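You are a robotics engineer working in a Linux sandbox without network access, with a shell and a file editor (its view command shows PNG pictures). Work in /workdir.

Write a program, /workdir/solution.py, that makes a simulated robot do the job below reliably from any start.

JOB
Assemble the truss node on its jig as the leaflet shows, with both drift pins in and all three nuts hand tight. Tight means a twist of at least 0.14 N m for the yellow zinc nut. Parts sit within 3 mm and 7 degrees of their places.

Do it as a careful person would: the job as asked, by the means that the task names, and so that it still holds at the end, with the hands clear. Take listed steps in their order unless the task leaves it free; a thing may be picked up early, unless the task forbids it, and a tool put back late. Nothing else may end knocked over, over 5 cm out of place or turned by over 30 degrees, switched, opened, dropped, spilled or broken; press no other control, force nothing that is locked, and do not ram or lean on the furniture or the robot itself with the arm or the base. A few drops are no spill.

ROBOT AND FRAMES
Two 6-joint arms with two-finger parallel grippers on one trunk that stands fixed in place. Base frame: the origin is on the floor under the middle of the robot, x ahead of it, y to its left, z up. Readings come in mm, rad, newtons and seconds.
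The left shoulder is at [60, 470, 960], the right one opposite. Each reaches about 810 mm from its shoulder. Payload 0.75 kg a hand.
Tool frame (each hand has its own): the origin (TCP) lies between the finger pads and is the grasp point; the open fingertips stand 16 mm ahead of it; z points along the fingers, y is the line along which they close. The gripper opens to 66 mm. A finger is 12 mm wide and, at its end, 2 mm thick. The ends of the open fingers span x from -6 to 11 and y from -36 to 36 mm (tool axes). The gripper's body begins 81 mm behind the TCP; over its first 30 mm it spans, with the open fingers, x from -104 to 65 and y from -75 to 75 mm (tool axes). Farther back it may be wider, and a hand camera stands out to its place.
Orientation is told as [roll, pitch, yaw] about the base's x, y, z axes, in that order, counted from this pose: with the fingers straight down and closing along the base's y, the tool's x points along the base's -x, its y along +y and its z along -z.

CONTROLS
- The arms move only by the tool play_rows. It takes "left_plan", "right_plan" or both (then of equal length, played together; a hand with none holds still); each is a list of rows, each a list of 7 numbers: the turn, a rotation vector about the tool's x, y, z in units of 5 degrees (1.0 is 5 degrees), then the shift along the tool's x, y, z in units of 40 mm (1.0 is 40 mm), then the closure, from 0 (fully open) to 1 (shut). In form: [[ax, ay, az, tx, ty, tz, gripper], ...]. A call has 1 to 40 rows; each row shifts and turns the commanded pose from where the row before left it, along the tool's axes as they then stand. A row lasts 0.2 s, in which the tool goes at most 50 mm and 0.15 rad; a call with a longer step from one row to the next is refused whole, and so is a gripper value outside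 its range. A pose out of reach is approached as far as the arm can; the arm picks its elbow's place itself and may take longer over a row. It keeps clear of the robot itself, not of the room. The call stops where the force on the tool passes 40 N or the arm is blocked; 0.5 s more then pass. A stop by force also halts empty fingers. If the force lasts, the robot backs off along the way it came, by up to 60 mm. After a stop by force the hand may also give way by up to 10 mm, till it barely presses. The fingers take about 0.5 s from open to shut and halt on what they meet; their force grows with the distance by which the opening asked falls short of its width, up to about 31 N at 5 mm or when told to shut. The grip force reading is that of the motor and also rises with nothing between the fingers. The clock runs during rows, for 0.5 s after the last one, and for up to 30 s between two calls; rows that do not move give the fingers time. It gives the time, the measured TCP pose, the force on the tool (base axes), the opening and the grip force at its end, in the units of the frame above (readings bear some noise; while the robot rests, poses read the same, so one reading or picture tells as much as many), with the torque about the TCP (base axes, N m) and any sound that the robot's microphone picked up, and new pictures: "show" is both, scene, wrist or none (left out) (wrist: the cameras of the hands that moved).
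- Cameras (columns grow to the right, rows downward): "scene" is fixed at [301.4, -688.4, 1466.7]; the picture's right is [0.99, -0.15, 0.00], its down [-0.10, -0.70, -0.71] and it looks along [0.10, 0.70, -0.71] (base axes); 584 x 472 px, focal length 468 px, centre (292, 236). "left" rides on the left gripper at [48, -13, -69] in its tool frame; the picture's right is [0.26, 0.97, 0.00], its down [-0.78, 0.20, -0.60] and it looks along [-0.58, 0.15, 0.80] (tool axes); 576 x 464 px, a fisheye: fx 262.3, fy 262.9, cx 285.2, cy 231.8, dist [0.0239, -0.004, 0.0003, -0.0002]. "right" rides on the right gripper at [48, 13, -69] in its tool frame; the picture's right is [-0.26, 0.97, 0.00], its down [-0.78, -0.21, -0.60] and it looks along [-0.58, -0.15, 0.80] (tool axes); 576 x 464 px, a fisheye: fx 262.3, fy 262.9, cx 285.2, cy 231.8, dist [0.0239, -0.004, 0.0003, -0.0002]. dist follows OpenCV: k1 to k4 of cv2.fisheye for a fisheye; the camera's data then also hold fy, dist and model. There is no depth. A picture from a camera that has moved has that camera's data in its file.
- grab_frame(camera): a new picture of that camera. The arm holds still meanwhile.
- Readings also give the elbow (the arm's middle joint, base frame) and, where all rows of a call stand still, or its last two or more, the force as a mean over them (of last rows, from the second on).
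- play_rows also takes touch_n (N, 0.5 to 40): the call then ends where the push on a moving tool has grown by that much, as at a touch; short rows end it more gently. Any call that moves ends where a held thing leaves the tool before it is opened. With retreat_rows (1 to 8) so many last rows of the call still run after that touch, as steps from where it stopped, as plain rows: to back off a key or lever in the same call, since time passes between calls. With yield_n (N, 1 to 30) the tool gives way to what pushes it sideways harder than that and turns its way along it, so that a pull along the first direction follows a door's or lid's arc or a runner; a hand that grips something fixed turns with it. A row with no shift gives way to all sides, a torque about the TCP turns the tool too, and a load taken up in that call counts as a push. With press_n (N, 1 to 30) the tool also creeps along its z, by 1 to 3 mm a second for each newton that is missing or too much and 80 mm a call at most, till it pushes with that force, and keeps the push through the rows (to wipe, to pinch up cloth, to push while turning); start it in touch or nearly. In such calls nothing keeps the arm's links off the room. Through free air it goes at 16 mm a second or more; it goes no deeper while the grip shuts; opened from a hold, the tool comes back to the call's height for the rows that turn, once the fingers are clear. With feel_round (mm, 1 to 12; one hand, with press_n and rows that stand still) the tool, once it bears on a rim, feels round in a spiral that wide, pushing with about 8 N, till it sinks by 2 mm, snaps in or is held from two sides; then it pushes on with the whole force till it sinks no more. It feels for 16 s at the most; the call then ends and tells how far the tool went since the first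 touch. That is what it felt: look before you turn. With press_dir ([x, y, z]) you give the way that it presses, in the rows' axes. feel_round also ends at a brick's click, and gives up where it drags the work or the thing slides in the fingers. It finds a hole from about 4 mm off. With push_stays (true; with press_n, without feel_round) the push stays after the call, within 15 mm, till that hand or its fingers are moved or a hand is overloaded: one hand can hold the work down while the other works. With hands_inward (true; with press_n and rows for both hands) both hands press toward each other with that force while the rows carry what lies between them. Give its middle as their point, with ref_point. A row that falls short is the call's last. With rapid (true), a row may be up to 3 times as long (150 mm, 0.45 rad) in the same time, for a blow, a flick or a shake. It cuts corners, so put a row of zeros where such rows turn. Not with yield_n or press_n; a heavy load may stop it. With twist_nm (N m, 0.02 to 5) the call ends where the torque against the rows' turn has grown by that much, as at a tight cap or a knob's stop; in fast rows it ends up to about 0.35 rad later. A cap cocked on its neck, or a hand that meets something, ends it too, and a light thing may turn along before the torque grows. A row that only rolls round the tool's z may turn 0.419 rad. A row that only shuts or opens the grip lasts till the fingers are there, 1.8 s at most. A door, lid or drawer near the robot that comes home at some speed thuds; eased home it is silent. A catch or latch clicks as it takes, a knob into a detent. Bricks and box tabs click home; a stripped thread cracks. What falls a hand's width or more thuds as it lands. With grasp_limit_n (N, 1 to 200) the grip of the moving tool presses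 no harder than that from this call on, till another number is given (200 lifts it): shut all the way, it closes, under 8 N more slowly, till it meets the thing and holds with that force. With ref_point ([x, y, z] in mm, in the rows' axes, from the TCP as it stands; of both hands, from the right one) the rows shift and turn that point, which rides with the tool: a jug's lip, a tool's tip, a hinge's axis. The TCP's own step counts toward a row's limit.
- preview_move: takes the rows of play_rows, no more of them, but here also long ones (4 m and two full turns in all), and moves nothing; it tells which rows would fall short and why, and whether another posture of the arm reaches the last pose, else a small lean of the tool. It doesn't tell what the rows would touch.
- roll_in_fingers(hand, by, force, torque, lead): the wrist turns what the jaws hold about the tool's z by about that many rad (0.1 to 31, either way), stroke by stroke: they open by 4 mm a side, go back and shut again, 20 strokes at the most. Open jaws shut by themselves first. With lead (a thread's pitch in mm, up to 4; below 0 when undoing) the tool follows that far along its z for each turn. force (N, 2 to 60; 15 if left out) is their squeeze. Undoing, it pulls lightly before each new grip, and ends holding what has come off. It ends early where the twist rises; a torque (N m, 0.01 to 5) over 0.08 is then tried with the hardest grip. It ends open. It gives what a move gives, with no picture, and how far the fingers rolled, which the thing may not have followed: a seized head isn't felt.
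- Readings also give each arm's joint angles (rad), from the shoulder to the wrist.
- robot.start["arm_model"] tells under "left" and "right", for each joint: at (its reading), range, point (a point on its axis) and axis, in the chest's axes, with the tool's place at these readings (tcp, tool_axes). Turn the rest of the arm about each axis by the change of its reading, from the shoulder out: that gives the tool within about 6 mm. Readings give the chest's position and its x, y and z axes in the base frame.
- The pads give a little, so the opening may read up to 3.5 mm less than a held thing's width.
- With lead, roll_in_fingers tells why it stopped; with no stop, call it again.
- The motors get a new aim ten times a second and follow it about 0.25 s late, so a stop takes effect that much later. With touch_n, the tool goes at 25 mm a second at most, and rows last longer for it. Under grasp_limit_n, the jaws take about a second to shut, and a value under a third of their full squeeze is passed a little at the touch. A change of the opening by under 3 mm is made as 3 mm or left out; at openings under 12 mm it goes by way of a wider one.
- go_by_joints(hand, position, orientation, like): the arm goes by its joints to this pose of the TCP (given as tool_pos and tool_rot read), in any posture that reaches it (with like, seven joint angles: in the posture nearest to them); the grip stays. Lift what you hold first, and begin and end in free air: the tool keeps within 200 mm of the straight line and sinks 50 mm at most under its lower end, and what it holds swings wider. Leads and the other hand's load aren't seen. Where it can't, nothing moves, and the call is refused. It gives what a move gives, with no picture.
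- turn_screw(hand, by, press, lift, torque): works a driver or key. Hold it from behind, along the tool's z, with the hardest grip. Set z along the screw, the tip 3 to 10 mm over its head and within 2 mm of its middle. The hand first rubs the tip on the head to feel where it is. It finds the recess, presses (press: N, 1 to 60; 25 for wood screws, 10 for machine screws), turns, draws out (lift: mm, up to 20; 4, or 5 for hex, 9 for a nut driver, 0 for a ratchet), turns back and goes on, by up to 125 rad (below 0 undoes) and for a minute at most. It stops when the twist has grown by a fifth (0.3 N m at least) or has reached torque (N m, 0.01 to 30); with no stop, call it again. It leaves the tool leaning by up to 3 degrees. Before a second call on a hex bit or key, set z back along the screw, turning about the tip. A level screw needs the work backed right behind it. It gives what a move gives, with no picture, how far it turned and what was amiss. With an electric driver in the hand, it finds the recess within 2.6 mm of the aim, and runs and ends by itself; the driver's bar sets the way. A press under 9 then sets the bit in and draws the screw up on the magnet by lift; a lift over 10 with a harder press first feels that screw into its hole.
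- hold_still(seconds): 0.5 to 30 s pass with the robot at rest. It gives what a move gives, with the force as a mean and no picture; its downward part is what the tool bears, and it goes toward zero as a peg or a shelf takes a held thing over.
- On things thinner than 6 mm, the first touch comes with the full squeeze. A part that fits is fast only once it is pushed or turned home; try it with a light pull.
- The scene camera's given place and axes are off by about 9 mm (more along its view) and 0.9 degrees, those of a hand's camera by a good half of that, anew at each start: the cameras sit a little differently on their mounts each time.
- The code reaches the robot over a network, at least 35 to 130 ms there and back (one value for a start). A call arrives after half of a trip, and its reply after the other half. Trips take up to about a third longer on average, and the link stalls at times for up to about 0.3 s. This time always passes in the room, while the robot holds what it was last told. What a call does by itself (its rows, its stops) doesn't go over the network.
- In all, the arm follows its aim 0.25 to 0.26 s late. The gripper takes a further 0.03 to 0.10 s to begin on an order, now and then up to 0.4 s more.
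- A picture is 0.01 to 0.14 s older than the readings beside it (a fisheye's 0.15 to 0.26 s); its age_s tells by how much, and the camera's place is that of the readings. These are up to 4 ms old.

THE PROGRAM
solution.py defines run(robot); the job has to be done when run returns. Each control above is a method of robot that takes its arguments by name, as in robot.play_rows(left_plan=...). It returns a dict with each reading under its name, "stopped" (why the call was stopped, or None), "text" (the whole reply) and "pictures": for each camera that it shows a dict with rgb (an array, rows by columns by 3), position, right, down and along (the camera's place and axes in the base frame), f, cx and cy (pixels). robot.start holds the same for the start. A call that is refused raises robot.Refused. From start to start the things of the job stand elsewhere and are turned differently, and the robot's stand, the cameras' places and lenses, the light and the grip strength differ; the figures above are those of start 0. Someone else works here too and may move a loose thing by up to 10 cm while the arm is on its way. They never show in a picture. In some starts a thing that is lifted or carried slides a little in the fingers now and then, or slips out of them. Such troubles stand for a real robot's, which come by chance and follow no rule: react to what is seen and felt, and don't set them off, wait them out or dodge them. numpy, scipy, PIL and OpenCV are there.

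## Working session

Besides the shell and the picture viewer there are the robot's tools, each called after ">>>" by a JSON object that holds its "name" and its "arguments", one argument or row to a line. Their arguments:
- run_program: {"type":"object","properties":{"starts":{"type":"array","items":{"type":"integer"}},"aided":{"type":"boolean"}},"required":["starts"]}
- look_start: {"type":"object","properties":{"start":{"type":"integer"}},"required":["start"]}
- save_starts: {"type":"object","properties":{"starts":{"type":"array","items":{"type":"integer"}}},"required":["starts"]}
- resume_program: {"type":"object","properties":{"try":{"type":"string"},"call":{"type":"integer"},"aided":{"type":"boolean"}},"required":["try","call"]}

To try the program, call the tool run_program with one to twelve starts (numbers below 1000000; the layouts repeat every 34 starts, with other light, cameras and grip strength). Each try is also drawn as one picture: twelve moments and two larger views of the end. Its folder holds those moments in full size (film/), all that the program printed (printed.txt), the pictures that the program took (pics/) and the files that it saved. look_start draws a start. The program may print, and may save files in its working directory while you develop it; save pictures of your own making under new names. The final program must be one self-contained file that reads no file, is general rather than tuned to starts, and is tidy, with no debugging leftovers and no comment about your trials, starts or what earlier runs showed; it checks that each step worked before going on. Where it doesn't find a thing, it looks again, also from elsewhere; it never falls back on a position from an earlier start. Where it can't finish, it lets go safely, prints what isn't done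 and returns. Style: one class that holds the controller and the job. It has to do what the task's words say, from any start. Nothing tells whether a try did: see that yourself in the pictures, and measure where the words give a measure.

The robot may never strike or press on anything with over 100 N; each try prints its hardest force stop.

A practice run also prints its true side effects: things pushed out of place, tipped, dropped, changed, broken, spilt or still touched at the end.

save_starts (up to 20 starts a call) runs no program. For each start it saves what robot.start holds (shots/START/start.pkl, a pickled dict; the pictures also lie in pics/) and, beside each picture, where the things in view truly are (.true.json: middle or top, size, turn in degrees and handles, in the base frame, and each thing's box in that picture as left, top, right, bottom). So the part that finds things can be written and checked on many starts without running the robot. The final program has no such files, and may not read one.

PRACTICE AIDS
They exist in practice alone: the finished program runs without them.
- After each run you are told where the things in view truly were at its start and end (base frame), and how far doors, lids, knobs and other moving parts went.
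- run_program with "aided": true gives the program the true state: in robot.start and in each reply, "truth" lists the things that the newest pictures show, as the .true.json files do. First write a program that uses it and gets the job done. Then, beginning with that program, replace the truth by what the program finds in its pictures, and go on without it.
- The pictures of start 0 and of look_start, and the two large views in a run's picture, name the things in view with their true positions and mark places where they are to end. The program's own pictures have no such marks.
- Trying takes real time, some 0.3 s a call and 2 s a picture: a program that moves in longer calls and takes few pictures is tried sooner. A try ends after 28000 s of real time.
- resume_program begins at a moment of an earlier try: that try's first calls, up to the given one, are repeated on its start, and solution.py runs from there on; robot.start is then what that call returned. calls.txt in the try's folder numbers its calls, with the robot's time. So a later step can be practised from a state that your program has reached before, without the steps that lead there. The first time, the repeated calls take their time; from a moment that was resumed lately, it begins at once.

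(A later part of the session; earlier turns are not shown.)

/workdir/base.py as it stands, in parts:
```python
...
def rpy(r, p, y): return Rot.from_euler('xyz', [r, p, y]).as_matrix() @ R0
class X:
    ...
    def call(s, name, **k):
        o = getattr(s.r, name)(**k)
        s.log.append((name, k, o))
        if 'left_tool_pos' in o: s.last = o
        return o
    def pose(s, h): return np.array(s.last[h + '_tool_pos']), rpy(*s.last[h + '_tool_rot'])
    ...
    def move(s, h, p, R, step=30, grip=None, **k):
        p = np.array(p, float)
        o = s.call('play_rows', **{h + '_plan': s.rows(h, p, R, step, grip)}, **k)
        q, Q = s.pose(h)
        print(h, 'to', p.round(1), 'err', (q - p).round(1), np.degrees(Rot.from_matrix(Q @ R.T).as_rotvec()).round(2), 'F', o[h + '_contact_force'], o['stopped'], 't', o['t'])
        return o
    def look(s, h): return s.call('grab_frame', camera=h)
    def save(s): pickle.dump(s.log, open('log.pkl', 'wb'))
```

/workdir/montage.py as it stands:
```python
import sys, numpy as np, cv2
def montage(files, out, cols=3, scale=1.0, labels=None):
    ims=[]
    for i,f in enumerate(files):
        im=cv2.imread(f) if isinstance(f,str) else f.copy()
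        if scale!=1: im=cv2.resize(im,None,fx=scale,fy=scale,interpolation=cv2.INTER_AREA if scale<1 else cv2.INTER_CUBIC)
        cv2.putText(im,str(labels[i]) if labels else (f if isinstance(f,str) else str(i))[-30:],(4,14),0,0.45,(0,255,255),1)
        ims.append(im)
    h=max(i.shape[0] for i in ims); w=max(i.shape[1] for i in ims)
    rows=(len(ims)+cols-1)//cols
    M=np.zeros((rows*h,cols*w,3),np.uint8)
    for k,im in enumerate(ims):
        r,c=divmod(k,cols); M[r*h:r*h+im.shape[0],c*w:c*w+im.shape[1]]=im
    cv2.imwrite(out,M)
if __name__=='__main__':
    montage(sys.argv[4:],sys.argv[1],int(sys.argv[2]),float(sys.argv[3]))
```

View /workdir/tmp/a.png

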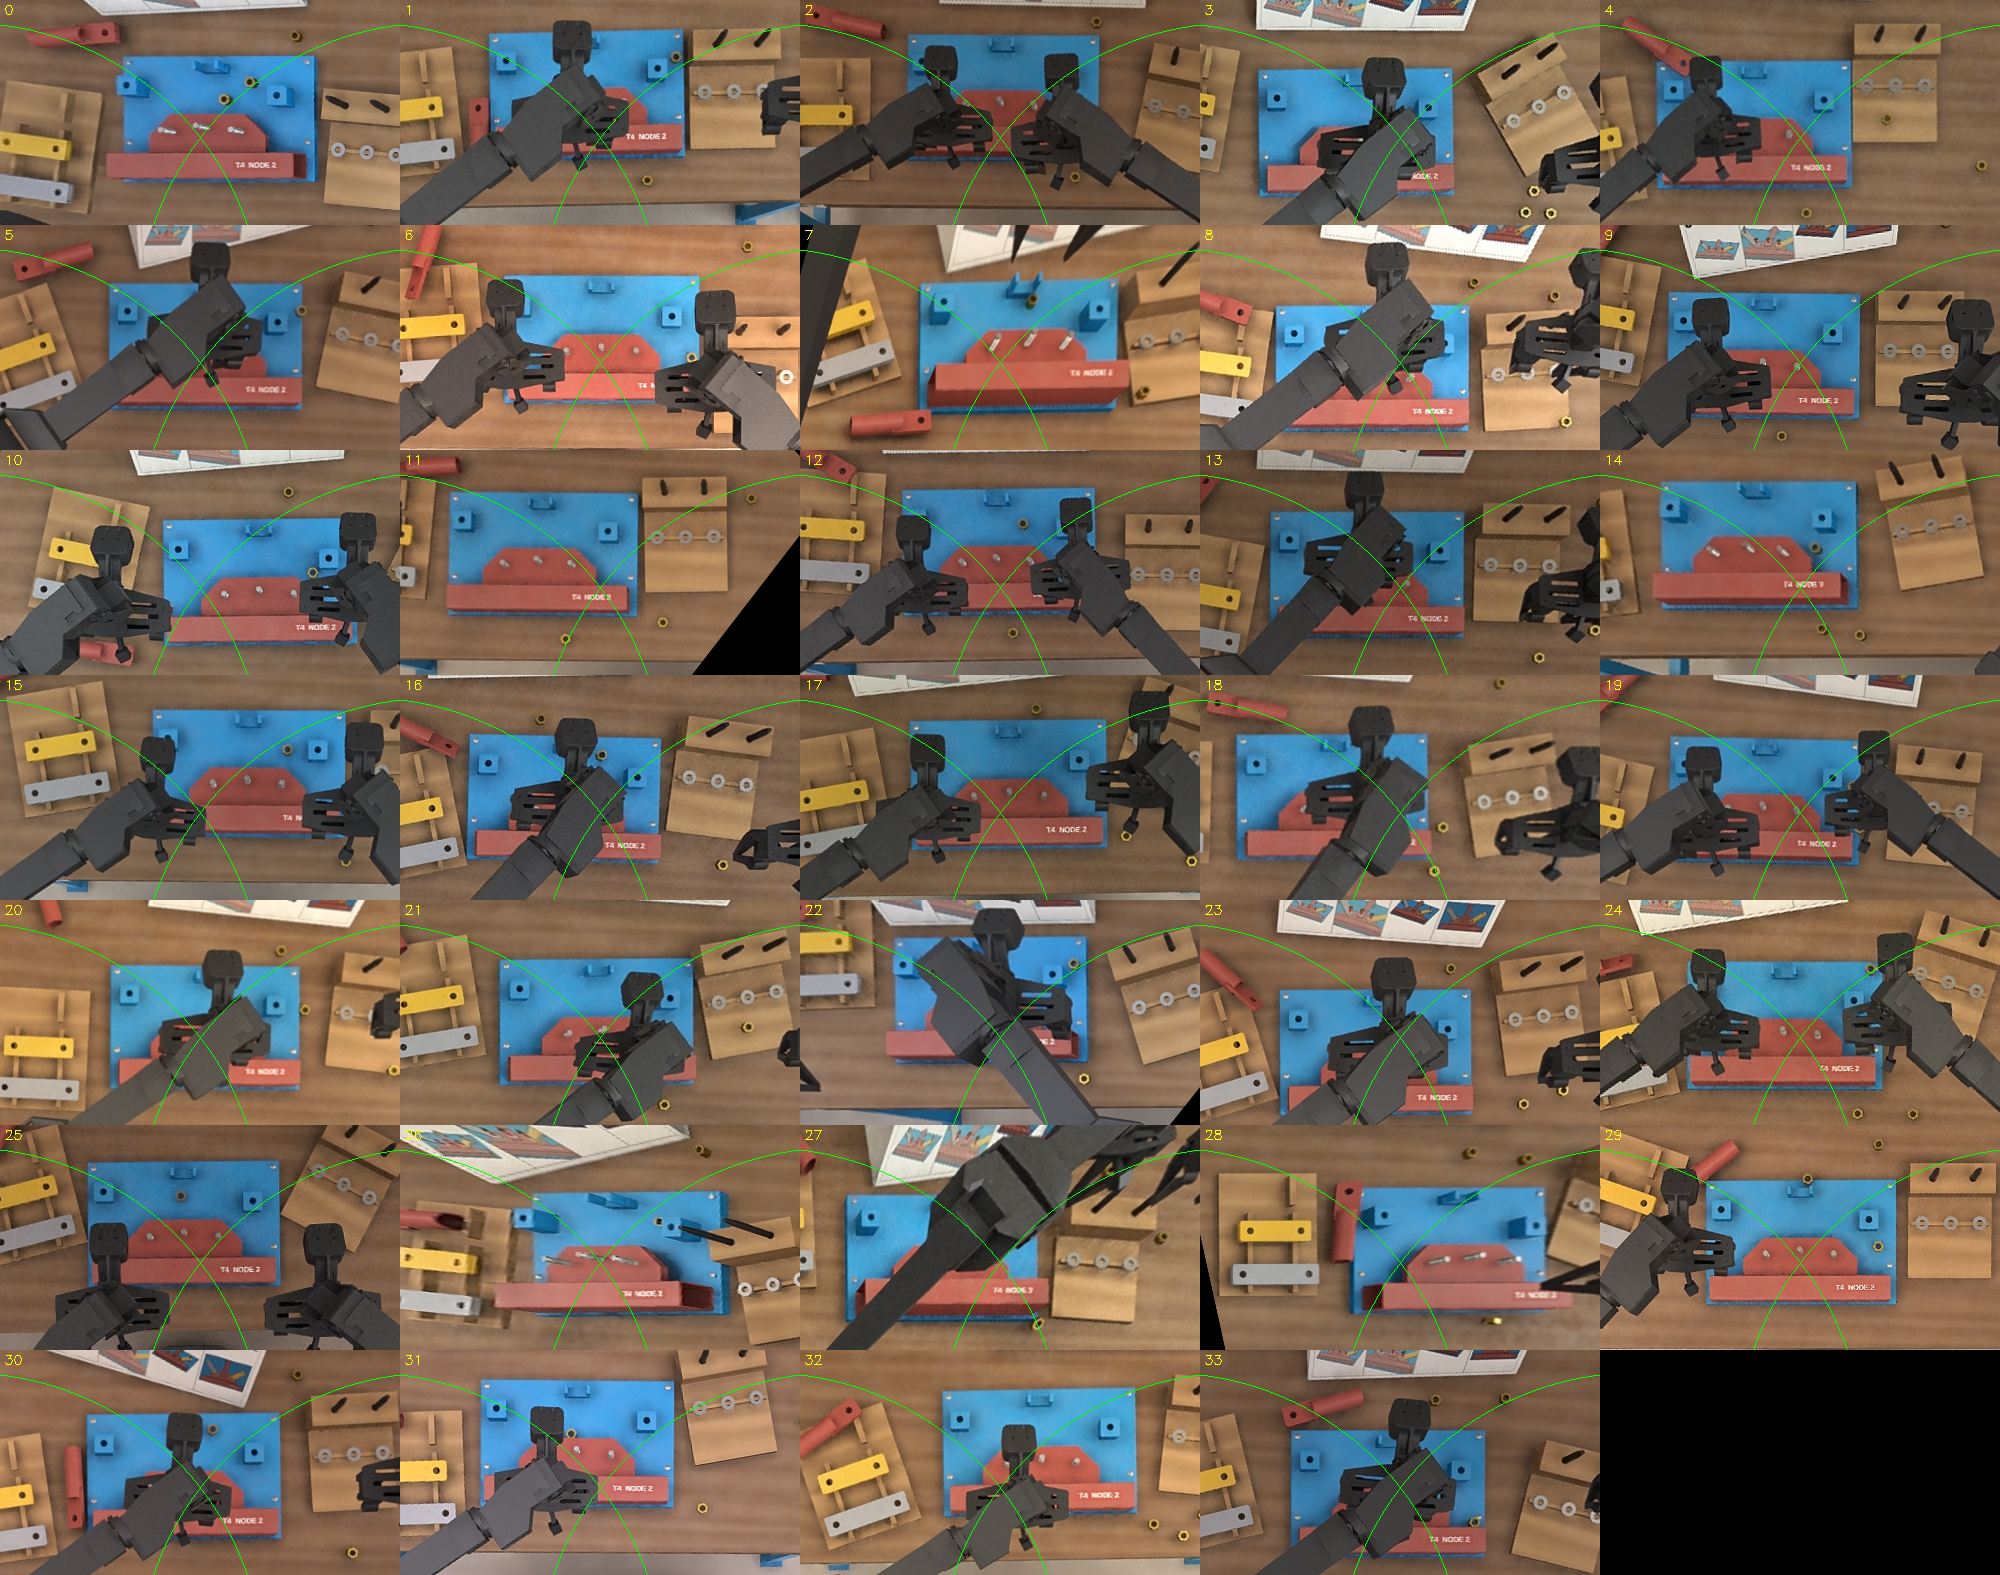

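```bash
cd /workdir
cat base.py > solution.py; cat >> solution.py <<'E'
def run(robot):
    x = X(robot)
    x.move('right', [330, -330, 1000], rpy(0, 0, 0))
    x.move('left', [450, 160, 950], rpy(0, 0, 0))
    for p in [[660, 150, 880], [690, 150, 960], [670, 70, 900], [690, 70, 970]]:
        x.move('left', p, rpy(0, -0.9, 0)); x.look('left')
    x.move('left', [450, 300, 950], rpy(0, 0, 0))
    for p in [[670, -140, 880], [700, -140, 960], [670, -60, 890], [690, -60, 960]]:
        x.move('right', p, rpy(0, -0.9, 0)); x.look('right')
    x.move('right', [450, -300, 900], rpy(0, 0, 0))
    x.move('left', [450, 150, 850], rpy(0, 0, 0))
    def rel(d, n=1, **k):
        p0, R = x.pose('left')
        o = x.call('play_rows', left_plan=[[0, 0, 0] + list(R.T @ np.array(d) / 40 / n) + [0]] * n, **k)
        p1, R1 = x.pose('left')
        print(d, (p1 - p0).round(1), p1, np.array(o['left_tool_rot']), o['left_contact_force'], o['t'])
    for d in [[0,0,0], [0,0,1]] + [[0,0,2]]*10 + [[0,0,-2]]*12 + [[2,0,0]]*6 + [[-2,0,0]]*8 + [[0,0,0]]: rel(d)
    x.save()
E
```

```text
(no output)
```

>>> {"name": "run_program", "arguments": {
  "starts": [0],
  "aided": true
}}

```text
start 0: the program ran to its end; ended at 57 s after 60 calls; force stops 0; side effects: none; picture: runs/005_start0/film.png
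truly, at the start (base frame, mm): long flat brace middle [318.0, 353.0, 765.0], turned -98.0 degrees; short flat brace middle [402.0, 341.0, 765.0], turned -98.0 degrees; tube strut middle [624.0, 260.0, 757.0], turned 4.0 degrees; drift pin middle [476.0, -295.0, 792.0], turned -95.0 degrees; drift pin middle [469.0, -374.0, 792.0], turned -95.0 degrees; large washer middle [393.0, -269.0, 759.0], turned -95.0 degrees; large washer middle [388.0, -327.0, 759.0], turned -95.0 degrees; large washer middle [383.0, -384.0, 759.0], turned -95.0 degrees; yellow zinc nut middle [495.0, -41.0, 757.0], turned -89.0 degrees; yellow zinc nut middle [626.0, -175.0, 745.0], turned -173.0 degrees; yellow zinc nut middle [529.0, -93.0, 757.0], turned 176.0 degrees; brace rest middle [402.0, 341.0, 750.0], turned -98.0 degrees; fixings holder middle [390.0, -327.0, 760.0], turned -95.0 degrees
truly, at the end (base frame, mm): long flat brace middle [318.0, 353.0, 765.0], turned -98.0 degrees; short flat brace middle [402.0, 341.0, 765.0], turned -98.0 degrees; tube strut middle [624.0, 260.0, 757.0], turned 4.0 degrees; drift pin middle [476.0, -295.0, 792.0], turned -95.0 degrees; drift pin middle [469.0, -374.0, 792.0], turned -95.0 degrees; large washer middle [393.0, -269.0, 759.0], turned -95.0 degrees; large washer middle [388.0, -327.0, 759.0], turned -95.0 degrees; large washer middle [383.0, -384.0, 759.0], turned -95.0 degrees; yellow zinc nut middle [495.0, -41.0, 757.0], turned -89.0 degrees; yellow zinc nut middle [626.0, -175.0, 745.0], turned -173.0 degrees; yellow zinc nut middle [529.0, -93.0, 757.0], turned 176.0 degrees; fixings holder middle [390.0, -327.0, 760.0], turned -95.0 degrees; brace rest middle [402.0, 341.0, 750.0], turned -98.0 degrees; truss node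 leaflet middle [776.0, 18.0, 873.0], turned -88.0 degrees
0.1 0.  0.3] [447.1 150.9 863.3] [ 0.012  0.011 -0.003] [3.0, -1.8, -1.0] 35.8
[0, 0, -2] [ 0.7 -0.2  0.2] [447.8 150.7 863.5] [ 0.009  0.007 -0.003] [3.5, -2.0, -1.1] 36.6
[0, 0, -2] [ 0.8 -0.9  0. ] [448.6 149.8 863.5] [ 0.007  0.004 -0.003] [4.7, -2.3, -0.6] 37.4
[0, 0, -2] [ 0.9 -0.8  0.2] [449.5 149.  863.7] [ 0.003  0.    -0.004] [4.7, -3.0, -0.4] 38.2
[0, 0, -2] [ 0.5  0.3 -0.1] [450.  149.3 863.6] [ 0.002 -0.005 -0.002] [3.5, -2.2, -0.4] 39.0
[0, 0, -2] [-0.1 -0.5 -0.3] [449.9 148.8 863.3] [ 0.002 -0.007 -0.002] [3.1, -1.5, 0.7] 39.8
[0, 0, -2] [ 0.6 -0.6 -0.3] [450.5 148.2 863. ] [ 0.    -0.01  -0.002] [0.9, -1.6, 2.0] 40.6
[0, 0, -2] [-0.5  0.3 -1.2] [450.  148.5 861.8] [ 0.    -0.01  -0.002] [2.2, -2.7, 0.4] 41.4
[0, 0, -2] [ 0.5 -0.5 -0.1] [450.5 148.  861.7] [-0.004 -0.014 -0.002] [1.2, -1.9, 1.2] 42.2
[0, 0, -2] [ 0.  -0.1 -2. ] [450.5 147.9 859.7] [-0.005 -0.016 -0.002] [0.2, 0.0, 2.8] 43.0
[0, 0, -2] [ 0.2 -0.1 -1.7] [450.7 147.8 858. ] [-0.004 -0.016 -0.002] [0.4, 0.8, 1.9] 43.8
[0, 0, -2] [ 0.1 -0.1 -0.9] [450.8 147.7 857.1] [-0.004 -0.016 -0.002] [-0.2, 0.2, 1.7] 44.7
[2, 0, 0] [-0.2  0.5 -1.9] [450.6 148.2 855.2] [-0.002 -0.012 -0.004] [-2.6, 2.1, 1.5] 45.5
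[2, 0, 0] [ 1.3  0.3 -0.9] [451.9 148.5 854.3] [-0.002 -0.012 -0.004] [-5.5, 4.3, -0.6] 46.4
[2, 0, 0] [ 1.8  0.  -0.3] [453.7 148.5 854. ] [-0.002 -0.012 -0.004] [-6.4, 4.0, -0.8] 47.2
[2, 0, 0] [ 2.3 -0.1 -0.1] [456.  148.4 853.9] [-0.002 -0.012 -0.004] [-6.0, 4.4, 0.8] 48.0
[2, 0, 0] [ 2.  -0.5  0.2] [458.  147.9 854.1] [ 0.    -0.012 -0.004] [-5.0, 4.2, 1.4] 48.8
[2, 0, 0] [ 1.6  0.8 -0.1] [459.6 148.7 854. ] [ 0.    -0.012 -0.004] [-5.7, 3.8, -0.4] 49.6
[-2, 0, 0] [ 0.5 -0.1 -0.1] [460.1 148.6 853.9] [ 0.    -0.012 -0.004] [-1.2, 1.0, 0.3] 50.4
[-2, 0, 0] [-0.7  0.7 -1.7] [459.4 149.3 852.2] [ 0.002 -0.009 -0.002] [3.0, -1.6, 0.8] 51.2
[-2, 0, 0] [-2.3  0.7 -3. ] [457.1 150.  849.2] [ 0.005 -0.004 -0.002] [4.0, -3.3, 1.2] 52.0
[-2, 0, 0] [-2.4 -0.4 -1.5] [454.7 149.6 847.7] [ 0.007 -0.002 -0.004] [4.6, -3.1, 0.0] 52.8
[-2, 0, 0] [-2.5  0.7 -2.9] [452.2 150.3 844.8] [ 0.011  0.002 -0.002] [5.8, -3.7, -0.5] 53.6
[-2, 0, 0] [-2.  -0.5 -1.8] [450.2 149.8 843. ] [ 0.012  0.005 -0.002] [6.7, -4.9, -1.6] 54.4
[-2, 0, 0] [-2.6  0.  -0.9] [447.6 149.8 842.1] [ 0.014  0.007 -0.002] [6.0, -6.6, -2.2] 55.2
[-2, 0, 0] [-2.6  0.   0.1] [445.  149.8 842.2] [ 0.014  0.007 -0.002] [6.2, -6.2, -1.0] 56.0
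[0, 0, 0] [-0.1  0.   0.1] [444.9 149.8 842.3] [ 0.014  0.007 -0.002] [6.7, -5.5, -1.8] 56.8
```

```bash
cd /workdir; head -42 runs/005_start0/printed.txt; ls runs/005_start0/pics/*png | tr '\n' ' '; python3 - <<'E'
import cv2,glob
from montage import montage
fs=sorted(glob.glob('runs/005_start0/pics/*.png'))[3:]
ims=[cv2.rotate(cv2.imread(f),cv2.ROTATE_180)[150:] for f in fs]
montage(ims,'tmp/a.png',2,1.6)
E
```

```text
right to [ 330. -330. 1000.] err [ 0.   0.9 -2.2] [ 0.11  0.4  -0.11] F [5.3, 2.6, 1.1] None t 2.2
left to [450. 160. 950.] err [-2.5  2.3  2.1] [0.  0.4 0. ] F [-5.6, 3.4, -0.4] None t 4.4
left to [660. 150. 880.] err [-0.9 -4.6 -1. ] [-0.58  0.68  0.09] F [-5.3, 4.4, 1.9] None t 6.6
left to [690. 150. 960.] err [ 0.8 -0.3 -0.3] [ 0.14 -0.52 -0.45] F [-8.7, 6.0, 0.7] None t 7.9
left to [670.  70. 900.] err [2.5 7.6 4.6] [ 0.07 -0.23  0.2 ] F [-3.2, 3.2, 1.4] None t 9.4
left to [690.  70. 970.] err [-17.7   7.8 -60.9] [ 0.   -0.23  0.17] F [-3.4, 3.2, 0.7] None t 10.4
left to [450. 300. 950.] err [ 3.8  2.  -6.9] [-0.11 -0.    0.11] F [6.6, -2.6, -0.4] None t 13.4
right to [ 670. -140.  880.] err [ 0.8 -3.7  0.8] [ 0.    0.57 -0.4 ] F [-7.5, -4.9, 1.3] None t 16.8
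right to [ 700. -140.  960.] err [0.  5.7 1.6] [ 0.   -0.46  0.4 ] F [-9.7, -7.0, 0.0] None t 18.1
right to [670. -60. 890.] err [  5.2 -19.7  17.5] [0.07 0.06 0.49] F [-2.8, -3.0, 1.0] None t 19.6
right to [690. -60. 960.] err [-14.5 -20.2 -51. ] [ 0.07 -0.11  0.38] F [-0.8, 0.1, -0.6] None t 20.5
right to [ 450. -300.  900.] err [ 2.9  2.6 -6.6] [-0.   -0.29 -0.4 ] F [6.3, 3.1, -1.4] None t 23.5
left to [450. 150. 850.] err [-1.9 -0.4  6.8] [-0.12 -0.29 -0.4 ] F [-4.2, 3.8, 0.2] None t 25.3
[0, 0, 0] [ 0.9 -0.7 -0.1] [449.  148.9 856.7] [-0.003 -0.007 -0.005] [-3.8, 2.5, 0.8] 26.1
[0, 0, 1] [0.1 0.  0. ] [449.1 148.9 856.7] [-0.003 -0.007 -0.005] [-2.7, 2.8, 0.3] 26.9
[0, 0, 2] [ 0.1 -0.1  0. ] [449.2 148.8 856.7] [-0.003 -0.007 -0.005] [-2.9, 1.4, 0.2] 27.8
[0, 0, 2] [-0.4  0.4  0.1] [448.8 149.2 856.8] [-0.002 -0.005 -0.005] [-3.2, 2.4, -1.4] 28.6
[0, 0, 2] [-0.4  0.5  0.9] [448.4 149.7 857.7] [ 0.    -0.002 -0.005] [-2.8, 2.4, -1.5] 29.4
[0, 0, 2] [-0.5  0.5  0.4] [447.9 150.2 858.1] [ 0.004  0.002 -0.005] [-2.3, 1.4, -2.3] 30.2
[0, 0, 2] [-0.2  0.2  0.2] [447.7 150.4 858.3] [ 0.006  0.002 -0.003] [-1.0, 1.3, -1.2] 31.0
[0, 0, 2] [-0.6  0.6  0. ] [447.1 151.  858.3] [ 0.007  0.005 -0.003] [-1.7, 1.0, -2.2] 31.8
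[0, 0, 2] [ 0.4 -0.5  1.6] [447.5 150.5 859.9] [ 0.007  0.005 -0.003] [-1.8, 1.7, -2.9] 32.6
[0, 0, 2] [0.2 0.2 1.6] [447.7 150.7 861.5] [ 0.009  0.007 -0.004] [-1.3, 0.7, -2.1] 33.4
[0, 0, 2] [-0.3  0.3  0.6] [447.4 151.  862.1] [ 0.012  0.011 -0.003] [0.6, -0.1, -3.4] 34.2
[0, 0, 2] [-0.4 -0.1  0.9] [447.  150.9 863. ] [ 0.012  0.012 -0.003] [0.6, 0.1, -2.9] 35.0
[0, 0, -2] [0.1 0.  0.3] [447.1 150.9 863.3] [ 0.012  0.011 -0.003] [3.0, -1.8, -1.0] 35.8
[0, 0, -2] [ 0.7 -0.2  0.2] [447.8 150.7 863.5] [ 0.009  0.007 -0.003] [3.5, -2.0, -1.1] 36.6
[0, 0, -2] [ 0.8 -0.9  0. ] [448.6 149.8 863.5] [ 0.007  0.004 -0.003] [4.7, -2.3, -0.6] 37.4
[0, 0, -2] [ 0.9 -0.8  0.2] [449.5 149.  863.7] [ 0.003  0.    -0.004] [4.7, -3.0, -0.4] 38.2
[0, 0, -2] [ 0.5  0.3 -0.1] [450.  149.3 863.6] [ 0.002 -0.005 -0.002] [3.5, -2.2, -0.4] 39.0
[0, 0, -2] [-0.1 -0.5 -0.3] [449.9 148.8 863.3] [ 0.002 -0.007 -0.002] [3.1, -1.5, 0.7] 39.8
[0, 0, -2] [ 0.6 -0.6 -0.3] [450.5 148.2 863. ] [ 0.    -0.01  -0.002] [0.9, -1.6, 2.0] 40.6
[0, 0, -2] [-0.5  0.3 -1.2] [450.  148.5 861.8] [ 0.    -0.01  -0.002] [2.2, -2.7, 0.4] 41.4
[0, 0, -2] [ 0.5 -0.5 -0.1] [450.5 148.  861.7] [-0.004 -0.014 -0.002] [1.2, -1.9, 1.2] 42.2
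[0, 0, -2] [ 0.  -0.1 -2. ] [450.5 147.9 859.7] [-0.005 -0.016 -0.002] [0.2, 0.0, 2.8] 43.0
[0, 0, -2] [ 0.2 -0.1 -1.7] [450.7 147.8 858. ] [-0.004 -0.016 -0.002] [0.4, 0.8, 1.9] 43.8
[0, 0, -2] [ 0.1 -0.1 -0.9] [450.8 147.7 857.1] [-0.004 -0.016 -0.002] [-0.2, 0.2, 1.7] 44.7
[2, 0, 0] [-0.2  0.5 -1.9] [450.6 148.2 855.2] [-0.002 -0.012 -0.004] [-2.6, 2.1, 1.5] 45.5
[2, 0, 0] [ 1.3  0.3 -0.9] [451.9 148.5 854.3] [-0.002 -0.012 -0.004] [-5.5, 4.3, -0.6] 46.4
[2, 0, 0] [ 1.8  0.  -0.3] [453.7 148.5 854. ] [-0.002 -0.012 -0.004] [-6.4, 4.0, -0.8] 47.2
[2, 0, 0] [ 2.3 -0.1 -0.1] [456.  148.4 853.9] [-0.002 -0.012 -0.004] [-6.0, 4.4, 0.8] 48.0
[2, 0, 0] [ 2.  -0.5  0.2] [458.  147.9 854.1] [ 0.    -0.012 -0.004] [-5.0, 4.2, 1.4] 48.8
runs/005_start0/pics/000_left.png runs/005_start0/pics/000_right.png runs/005_start0/pics/000_scene.png runs/005_start0/pics/005_left.png runs/005_start0/pics/007_left.png runs/005_start0/pics/009_left.png runs/005_start0/pics/011_left.png runs/005_start0/pics/015_right.png runs/005_start0/pics/017_right.png runs/005_start0/pics/020_right.png runs/005_start0/pics/022_right.png 
```

View /workdir/tmp/a.png

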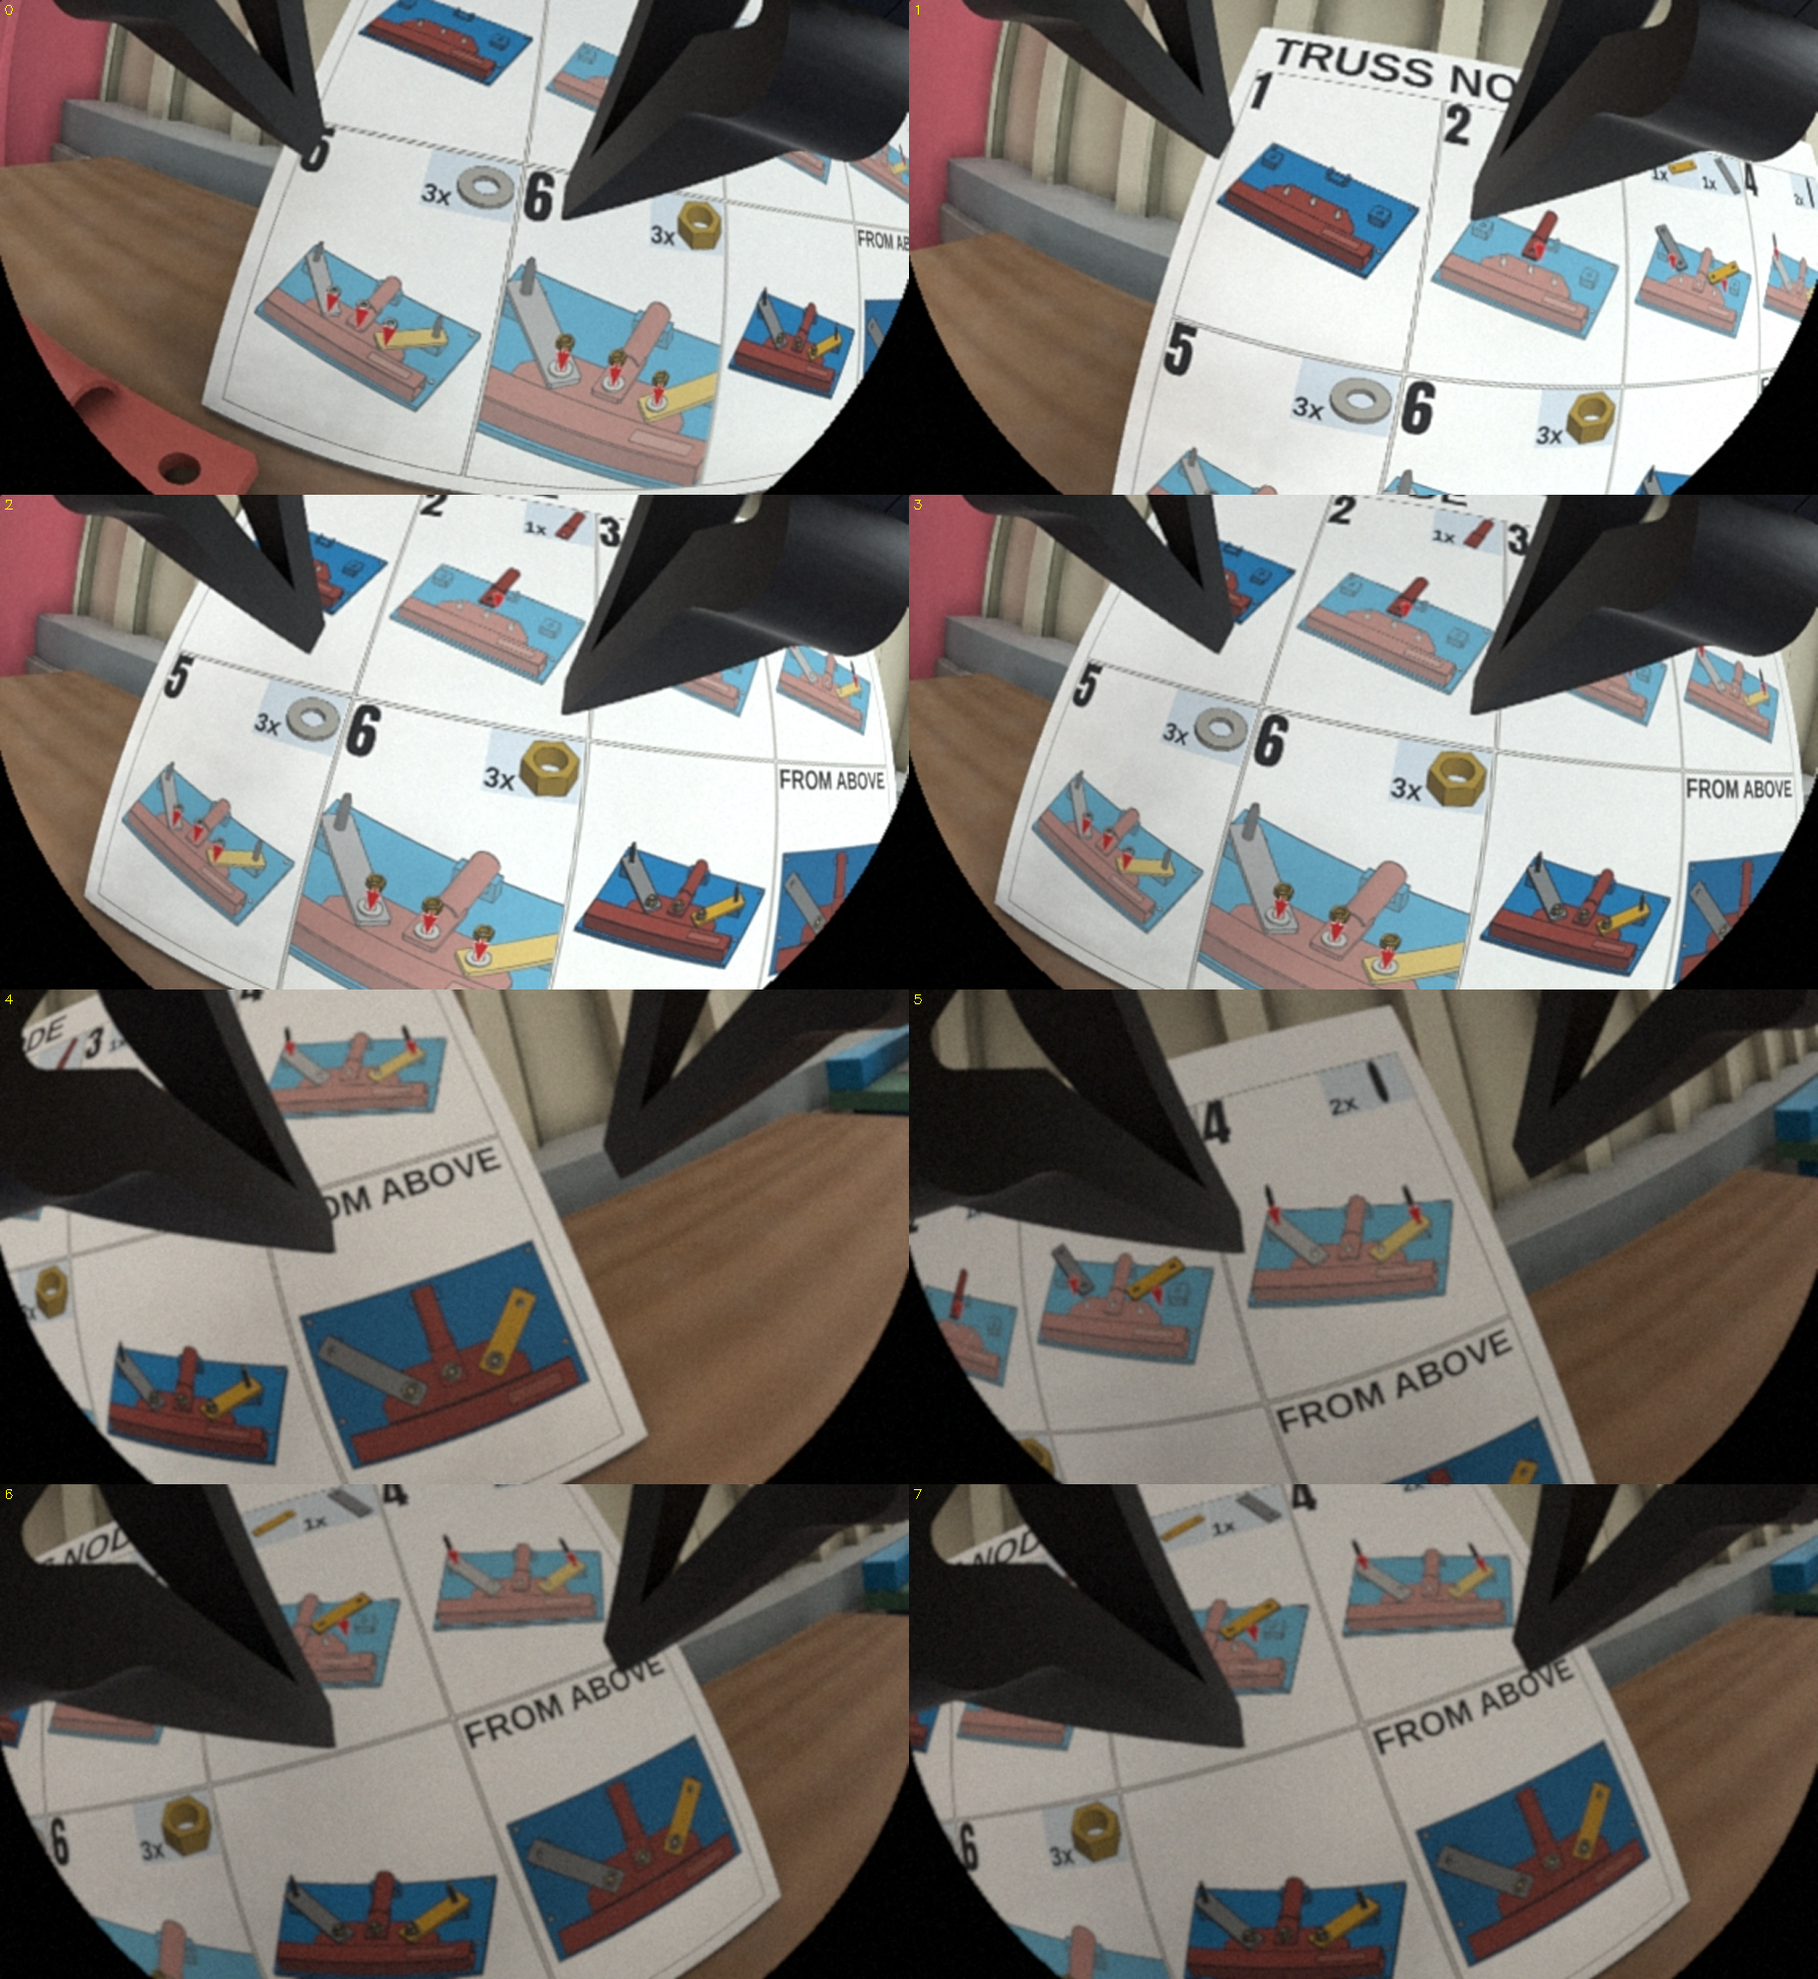

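```bash
cd /workdir
cat > base.py <<'E'
import pickle, time
import numpy as np
from scipy.spatial.transform import Rotation as Rot
R0 = np.diag([-1.0, 1.0, -1.0])
def rpy(r, p, y): return Rot.from_euler('xyz', [r, p, y]).as_matrix() @ R0
def radial(h, p, tilt=0, spin=0):
    a = np.arctan2(p[1] - (470 if h == 'left' else -470), p[0] - 60)
    return Rot.from_rotvec([0, 0, a]).as_matrix() @ Rot.from_rotvec([0, -np.radians(tilt), 0]).as_matrix() @ Rot.from_rotvec([0, 0, np.radians(spin)]).as_matrix() @ R0
class X:
    def __init__(s, robot):
        s.r = robot; s.last = robot.start; s.log = [('start', {}, robot.start, {})]; s.grip = {'left': 0, 'right': 0}; s.cmd = {}
    def call(s, name, **k):
        o = getattr(s.r, name)(**k)
        s.log.append((name, k, o, dict(s.cmd)))
        if 'left_tool_pos' in o: s.last = o
        return o
    def pose(s, h): return np.array(s.last[h + '_tool_pos']), rpy(*s.last[h + '_tool_rot'])
    def jump(s, h, p, R):
        s.cmd[h] = (np.array(p, float), R)
        return s.call('go_by_joints', hand=h, position=[float(v) for v in p], orientation=list(Rot.from_matrix(R @ R0).as_euler('xyz')))
    def rows(s, h, p, R, step=30, grip=None):
        p0, Ra = s.cmd[h]
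        if grip is not None: s.grip[h] = grip
        rv = Rot.from_matrix(Ra.T @ R).as_rotvec()
        n = int(max(1, np.ceil(np.linalg.norm(p - p0) / step), np.ceil(np.linalg.norm(rv) / 0.12)))
        out = []; Rc = Ra
        for i in range(n):
            out.append(list(rv / n / np.radians(5)) + list(Rc.T @ (p - p0) / n / 40) + [s.grip[h]])
            Rc = Rc @ Rot.from_rotvec(rv / n).as_matrix()
        s.cmd[h] = (p, R)
        return out
    def move(s, h, p, R, step=30, grip=None, wait=0, **k):
        p = np.array(p, float)
        rows = s.rows(h, p, R, step, grip)
        o = s.call('play_rows', **{h + '_plan': rows + [[0] * 6 + [s.grip[h]]] * wait}, **k)
        if o['stopped'] or 'out of reach' in o['text']: print(h, p, o['stopped'], [l for l in o['text'].split('\n') if 'reach' in l])
        return o
    def look(s, h): return s.call('grab_frame', camera=h)
    def save(s): pickle.dump(s.log, open('log.pkl', 'wb'))
E
cat base.py > solution.py; cat >> solution.py <<'E'
def run(robot):
    x = X(robot); L, Rr = 'left', 'right'
    def view(h, p, tilt=0, spin=0, **k):
        x.move(h, p, radial(h, p, tilt, spin), wait=2, **k); x.look(h)
    x.jump(Rr, [330, -400, 950], rpy(0, 0, 0)); x.jump(L, [400, 200, 950], rpy(0, 0, 0))
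    for p, t, sp in [([450, 100, 930], 0, 50), ([440, 0, 920], 15, 50), ([400, 100, 870], 0, 0), ([430, 30, 840], 10, 50), ([440, -30, 830], 20, 0), ([470, -60, 830], 35, 0),
                     ([500, 140, 820], 0, 0), ([520, 140, 800], 15, 0), ([530, 40, 820], 25, 20), ([540, 0, 810], 35, 0), ([470, 120, 860], 0, 130), ([400, 100, 860], 0, -70), ([380, 170, 840], 0, -30), ([360, 100, 860], -20, 50), ([420, 100, 880], 0, -130)]:
        view(L, p, t, sp)
    for p, t, sp in [([520, 300, 860], 0, 0), ([590, 280, 800], 0, 0), ([600, 280, 800], 30, 0), ([580, 260, 810], 0, 90), ([580, 300, 810], 0, -70), ([400, 340, 860], 0, 0), ([400, 340, 800], 0, 0), ([330, 350, 820], 0, 0), ([380, 340, 820], 0, 90)]:
        view(L, p, t, sp)
    x.move(L, [600, 200, 900], rpy(0, -0.7, -0.3))
    for g in [0, 0.3, 0.55, 0.72, 1]:
        x.move(L, [600, 200, 900], rpy(0, -0.7, -0.3), grip=g, wait=5); x.look(L)
    x.move(L, [350, 400, 950], rpy(0, 0, 0), grip=0)
    for p, t, sp in [([420, -100, 930], 0, -50), ([440, -30, 850], 10, -50), ([480, -60, 820], 15, 0), ([500, -120, 810], 0, 0), ([440, 40, 830], 25, 0), ([420, -150, 860], 0, 50), ([400, -330, 880], 0, 0),
                     ([388, -327, 790], 0, 0), ([440, -300, 850], 0, 0), ([430, -300, 820], 40, 0), ([470, -295, 860], 0, -70), ([590, -190, 790], 10, 0)]:
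        view(Rr, p, t, sp)
    x.move(Rr, [500, -200, 900], rpy(0, -0.7, 0.3))
    x.move(Rr, [600, -200, 900], rpy(0, -0.7, 0.3))
    for g in [0, 0.3, 0.55, 0.72, 1]:
        x.move(Rr, [600, -200, 900], rpy(0, -0.7, 0.3), grip=g, wait=5); x.look(Rr)
    x.move(Rr, [400, -200, 950], rpy(0, 0, 0), grip=0)
    x.move(Rr, [400, -150, 980], rpy(0, -1.0, 1.57))
    for yaw in [0, -0.78, -1.57, -2.35, 0.78, 1.57]:
        x.move(L, [400, 130, 900], rpy(0, 0, yaw), wait=2); x.look(Rr)
    x.move(Rr, [400, -300, 950], rpy(0, 0, 0))
    rng = np.random.default_rng(0)
    for h, c, t in [(L, [440, 60, 850], 10), (Rr, [400, -250, 900], 0)]:
        for i in range(70):
            a = 10 if i < 35 else 4
            x.move(h, np.array(c) + rng.normal(0, a * 0.7, 3), Rot.from_rotvec(rng.normal(0, a * 0.003, 3)).as_matrix() @ radial(h, c, t), wait=int(rng.integers(0, 4)))
    x.save()
E
```

```text
(no output)
```

>>> {"name": "run_program", "arguments": {
  "starts": [0]
}}

```text
start 0: the program ran to its end; ended at 298 s after 253 calls; force stops 2, the hardest at 54 N; side effects: none; picture: runs/006_start0/film.png
truly, at the start (base frame, mm): long flat brace middle [318.0, 353.0, 765.0], turned -98.0 degrees; short flat brace middle [402.0, 341.0, 765.0], turned -98.0 degrees; tube strut middle [624.0, 260.0, 757.0], turned 4.0 degrees; drift pin middle [476.0, -295.0, 792.0], turned -95.0 degrees; drift pin middle [469.0, -374.0, 792.0], turned -95.0 degrees; large washer middle [393.0, -269.0, 759.0], turned -95.0 degrees; large washer middle [388.0, -327.0, 759.0], turned -95.0 degrees; large washer middle [383.0, -384.0, 759.0], turned -95.0 degrees; yellow zinc nut middle [495.0, -41.0, 757.0], turned -89.0 degrees; yellow zinc nut middle [626.0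, -175.0, 745.0], turned -173.0 degrees; yellow zinc nut middle [529.0, -93.0, 757.0], turned 176.0 degrees; brace rest middle [402.0, 341.0, 750.0], turned -98.0 degrees; fixings holder middle [390.0, -327.0, 760.0], turned -95.0 degrees
truly, at the end (base frame, mm): long flat brace middle [318.0, 353.0, 765.0], turned -98.0 degrees; short flat brace middle [402.0, 341.0, 765.0], turned -98.0 degrees; tube strut middle [624.0, 260.0, 757.0], turned 4.0 degrees; drift pin middle [476.0, -295.0, 792.0], turned -95.0 degrees; drift pin middle [469.0, -374.0, 792.0], turned -95.0 degrees; large washer middle [393.0, -269.0, 759.0], turned -95.0 degrees; large washer middle [388.0, -327.0, 759.0], turned -95.0 degrees; large washer middle [383.0, -384.0, 759.0], turned -95.0 degrees; yellow zinc nut middle [495.0, -41.0, 757.0], turned -89.0 degrees; yellow zinc nut middle [626.0, -175.0, 745.0], turned -173.0 degrees; yellow zinc nut middle [529.0, -93.0, 757.0], turned 176.0 degrees; fixings holder middle [390.0, -327.0, 760.0], turned -95.0 degrees; brace rest middle [402.0, 341.0, 750.0], turned -98.0 degrees
t hand out of reach, approached as far as the arm can: row 1 (row 1: joint 6 at its end (1 is at the shoulder); short by 1.0 mm and 0.105 rad)']
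left [580. 300. 810.] None ["left hand out of reach, approached as far as the arm can: row 2 (row 2: the arm would meet the robot's body; short by 2.0 mm and 0.122 rad)"]
left [400. 340. 860.] None ['left hand out of reach, approached as far as the arm can: row 2 (row 2: joint 6 at its end (1 is at the shoulder); short by 13.0 mm and 0.087 rad)']
left [380. 340. 820.] None ['left hand out of reach, approached as far as the arm can: row 2 (row 2: joint 6 at its end (1 is at the shoulder); short by 4.0 mm and 0.105 rad)']
left [600. 200. 900.] stopped in row 6 (left hand): the force on the tool passed its limit at 54 N (the readings are from after the stop); the commanded pose is now the measured one ['left hand out of reach, approached as far as the arm can: row 6 (row 6: joint 2 at its end (1 is at the shoulder); short by 11.0 mm and 0.052 rad)']
left [350. 400. 950.] None ['left hand out of reach, approached as far as the arm can: row 3 (row 3: joint 2 at its end (1 is at the shoulder); short by 30.0 mm and 0.07 rad)']
right [ 470. -295.  860.] None ["right hand out of reach, approached as far as the arm can: row 2 (row 2: the arm can't take that pose from this posture; short by 4.0 mm and 0.087 rad)"]
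right [ 590. -190.  790.] stopped in row 12 (right hand): the force on the tool passed its limit at 45 N (the readings are from after the stop); the commanded pose is now the measured one []
left [400. 130. 900.] None ['left hand out of reach, approached as far as the arm can: row 1 (row 1: joint 2 at its end (1 is at the shoulder); short by 10.0 mm and 0.0 rad)']
left [400. 130. 900.] None ['left hand out of reach, approached as far as the arm can: row 25 (row 25: joint 2, 6 at its end (1 is at the shoulder); short by 1.0 mm and 0.105 rad)']
left [400. 130. 900.] None ['left hand out of reach, approached as far as the arm can: row 1 (row 1: joint 2, 6 at its end (1 is at the shoulder); short by 1.0 mm and 0.105 rad)']
left [440.88011155  59.07526596 854.48295855] None ['left hand out of reach, approached as far as the arm can: row 2 (row 2: joint 2 at its end (1 is at the shoulder); short by 6.0 mm and 0.122 rad)']
left [438.18999218  71.08431015 859.24252691] None ['left hand out of reach, approached as far as the arm can: row 1 (row 1: joint 2 at its end (1 is at the shoulder); short by 17.0 mm and 0.052 rad)']
```

```bash
cd /workdir; head -5 runs/006_start0/printed.txt | cut -c1-330; cat > tmp/fk.py <<'E'
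import pickle, numpy as np
from scipy.optimize import least_squares
from base import *
L=pickle.load(open('runs/006_start0/log.pkl','rb'))
def ax(a,t): return Rot.from_rotvec(np.array(a,float)*t).as_matrix()
def fk(h,q,P):
    s=1 if h=='left' else -1
    a,b,c,d,e=P[:5]
    R=ax([0,0,-s],q[0]); p=np.array([60,470*s,960.])
    R=R@ax([0,1,0],q[1]); p=p+R@[a,0,b]
    R=R@ax([0,1,0],q[3]); p=p+R@[c,0,d]
    R=R@ax(P[5:8]/np.linalg.norm(P[5:8]),q[4]*s)
    return p,R
for h in ['left','right']:
    m=L[0][2]['arm_model'][h]; q=m['at']; s=1 if h=='left' else -1
    Rz=ax([0,0,-s],q[0]); R2=Rz@ax([0,1,0],q[1]); R4=R2@ax([0,1,0],q[3]); P=np.array(m['point']); A=np.array(m['axis'])
    print(h,'upper',R2.T@(P[3]-P[1]),'fore',R4.T@(P[5]-P[3]),R4.T@(P[4]-P[3]),'ax5',R4.T@A[4],'ax6',R4.T@A[5])
    R5=R4@ax(R4.T@A[4],q[4]); R6=R5@ax([0,1,0],q[5])
    print(R5.T@A[5], R6.T@A[6], R6.T@(P[6]-P[5]), R6.T@(m['tcp']-P[5]))
    R7=R6@ax(R6.T@A[6],q[6]); print((R7.T@np.array(m['tool_axes']).T).round(4))
E
python3 tmp/fk.py
```

```text
left [400. 100. 860.] None ['left hand out of reach, approached as far as the arm can: row 8 (row 8: joint 6 at its end (1 is at the shoulder); short by 4.0 mm and 0.105 rad)']
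left [380. 170. 840.] None ['left hand out of reach, approached as far as the arm can: row 1 (row 1: joint 6 at its end (1 is at the shoulder); short by 9.0 mm and 0.105 rad)']
left [360. 100. 860.] None ['left hand out of reach, approached as far as the arm can: row 1 (row 1: joint 6 at its end (1 is at the shoulder); short by 6.0 mm and 0.105 rad)']
left [520. 300. 860.] None ['left hand out of reach, approached as far as the arm can: row 22 (row 22: joint 6 at its end (1 is at the shoulder); short by 10.0 mm and 0.105 rad)']
left [590. 280. 800.] None ["left hand out of reach, approached as far as the arm can: row 1 (row 1: the arm would meet the robot's body; short by 12.0 mm and 0.0 rad)"]
left upper [5.95214075e+01 3.71942004e-02 3.00035166e+02] fore [ 1.17445995e-01 -2.68598032e-02  3.00000609e+02] [4.66112204e-02 1.12163596e-02 2.00019643e+02] ax5 [-1.20874959e-04 -1.73619861e-05 -9.99972057e-01] ax6 [2.01177729e-03 1.00000704e+00 3.35456555e-05]
[-7.81818922e-05  1.00000906e+00  3.37982512e-05] [-4.89344039e-05 -9.21061938e-05 -1.00002610e+00] [-2.24361926e-02 -2.36884334e-02  1.04712840e+02] [-7.71351519e-02  5.85617826e-02  1.99723736e+02]
[[ 1.e+00  7.e-04 -8.e-04]
 [-7.e-04  1.e+00  1.e-04]
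 [ 7.e-04 -0.e+00  1.e+00]]
right upper [5.95192954e+01 2.04067941e-02 2.99962736e+02] fore [-8.04017319e-03 -3.94417074e-02  2.99989780e+02] [-3.60630234e-02 -5.51416711e-02  2.00014339e+02] ax5 [-9.00970025e-05  3.40218462e-05  9.99994700e-01] ax6 [2.82946481e-03 9.99986417e-01 1.64136292e-05]
[3.95101043e-05 9.99990419e-01 1.61621251e-05] [-1.09987248e-04  4.20325120e-05  1.00001720e+00] [-4.05992776e-02 -3.01699581e-02  1.04711926e+02] [-1.07010959e-01  1.31349620e-02  1.99722103e+02]
[[ 1.e+00 -8.e-04 -9.e-04]
 [ 9.e-04  1.e+00  0.e+00]
 [ 9.e-04 -0.e+00  1.e+00]]
```

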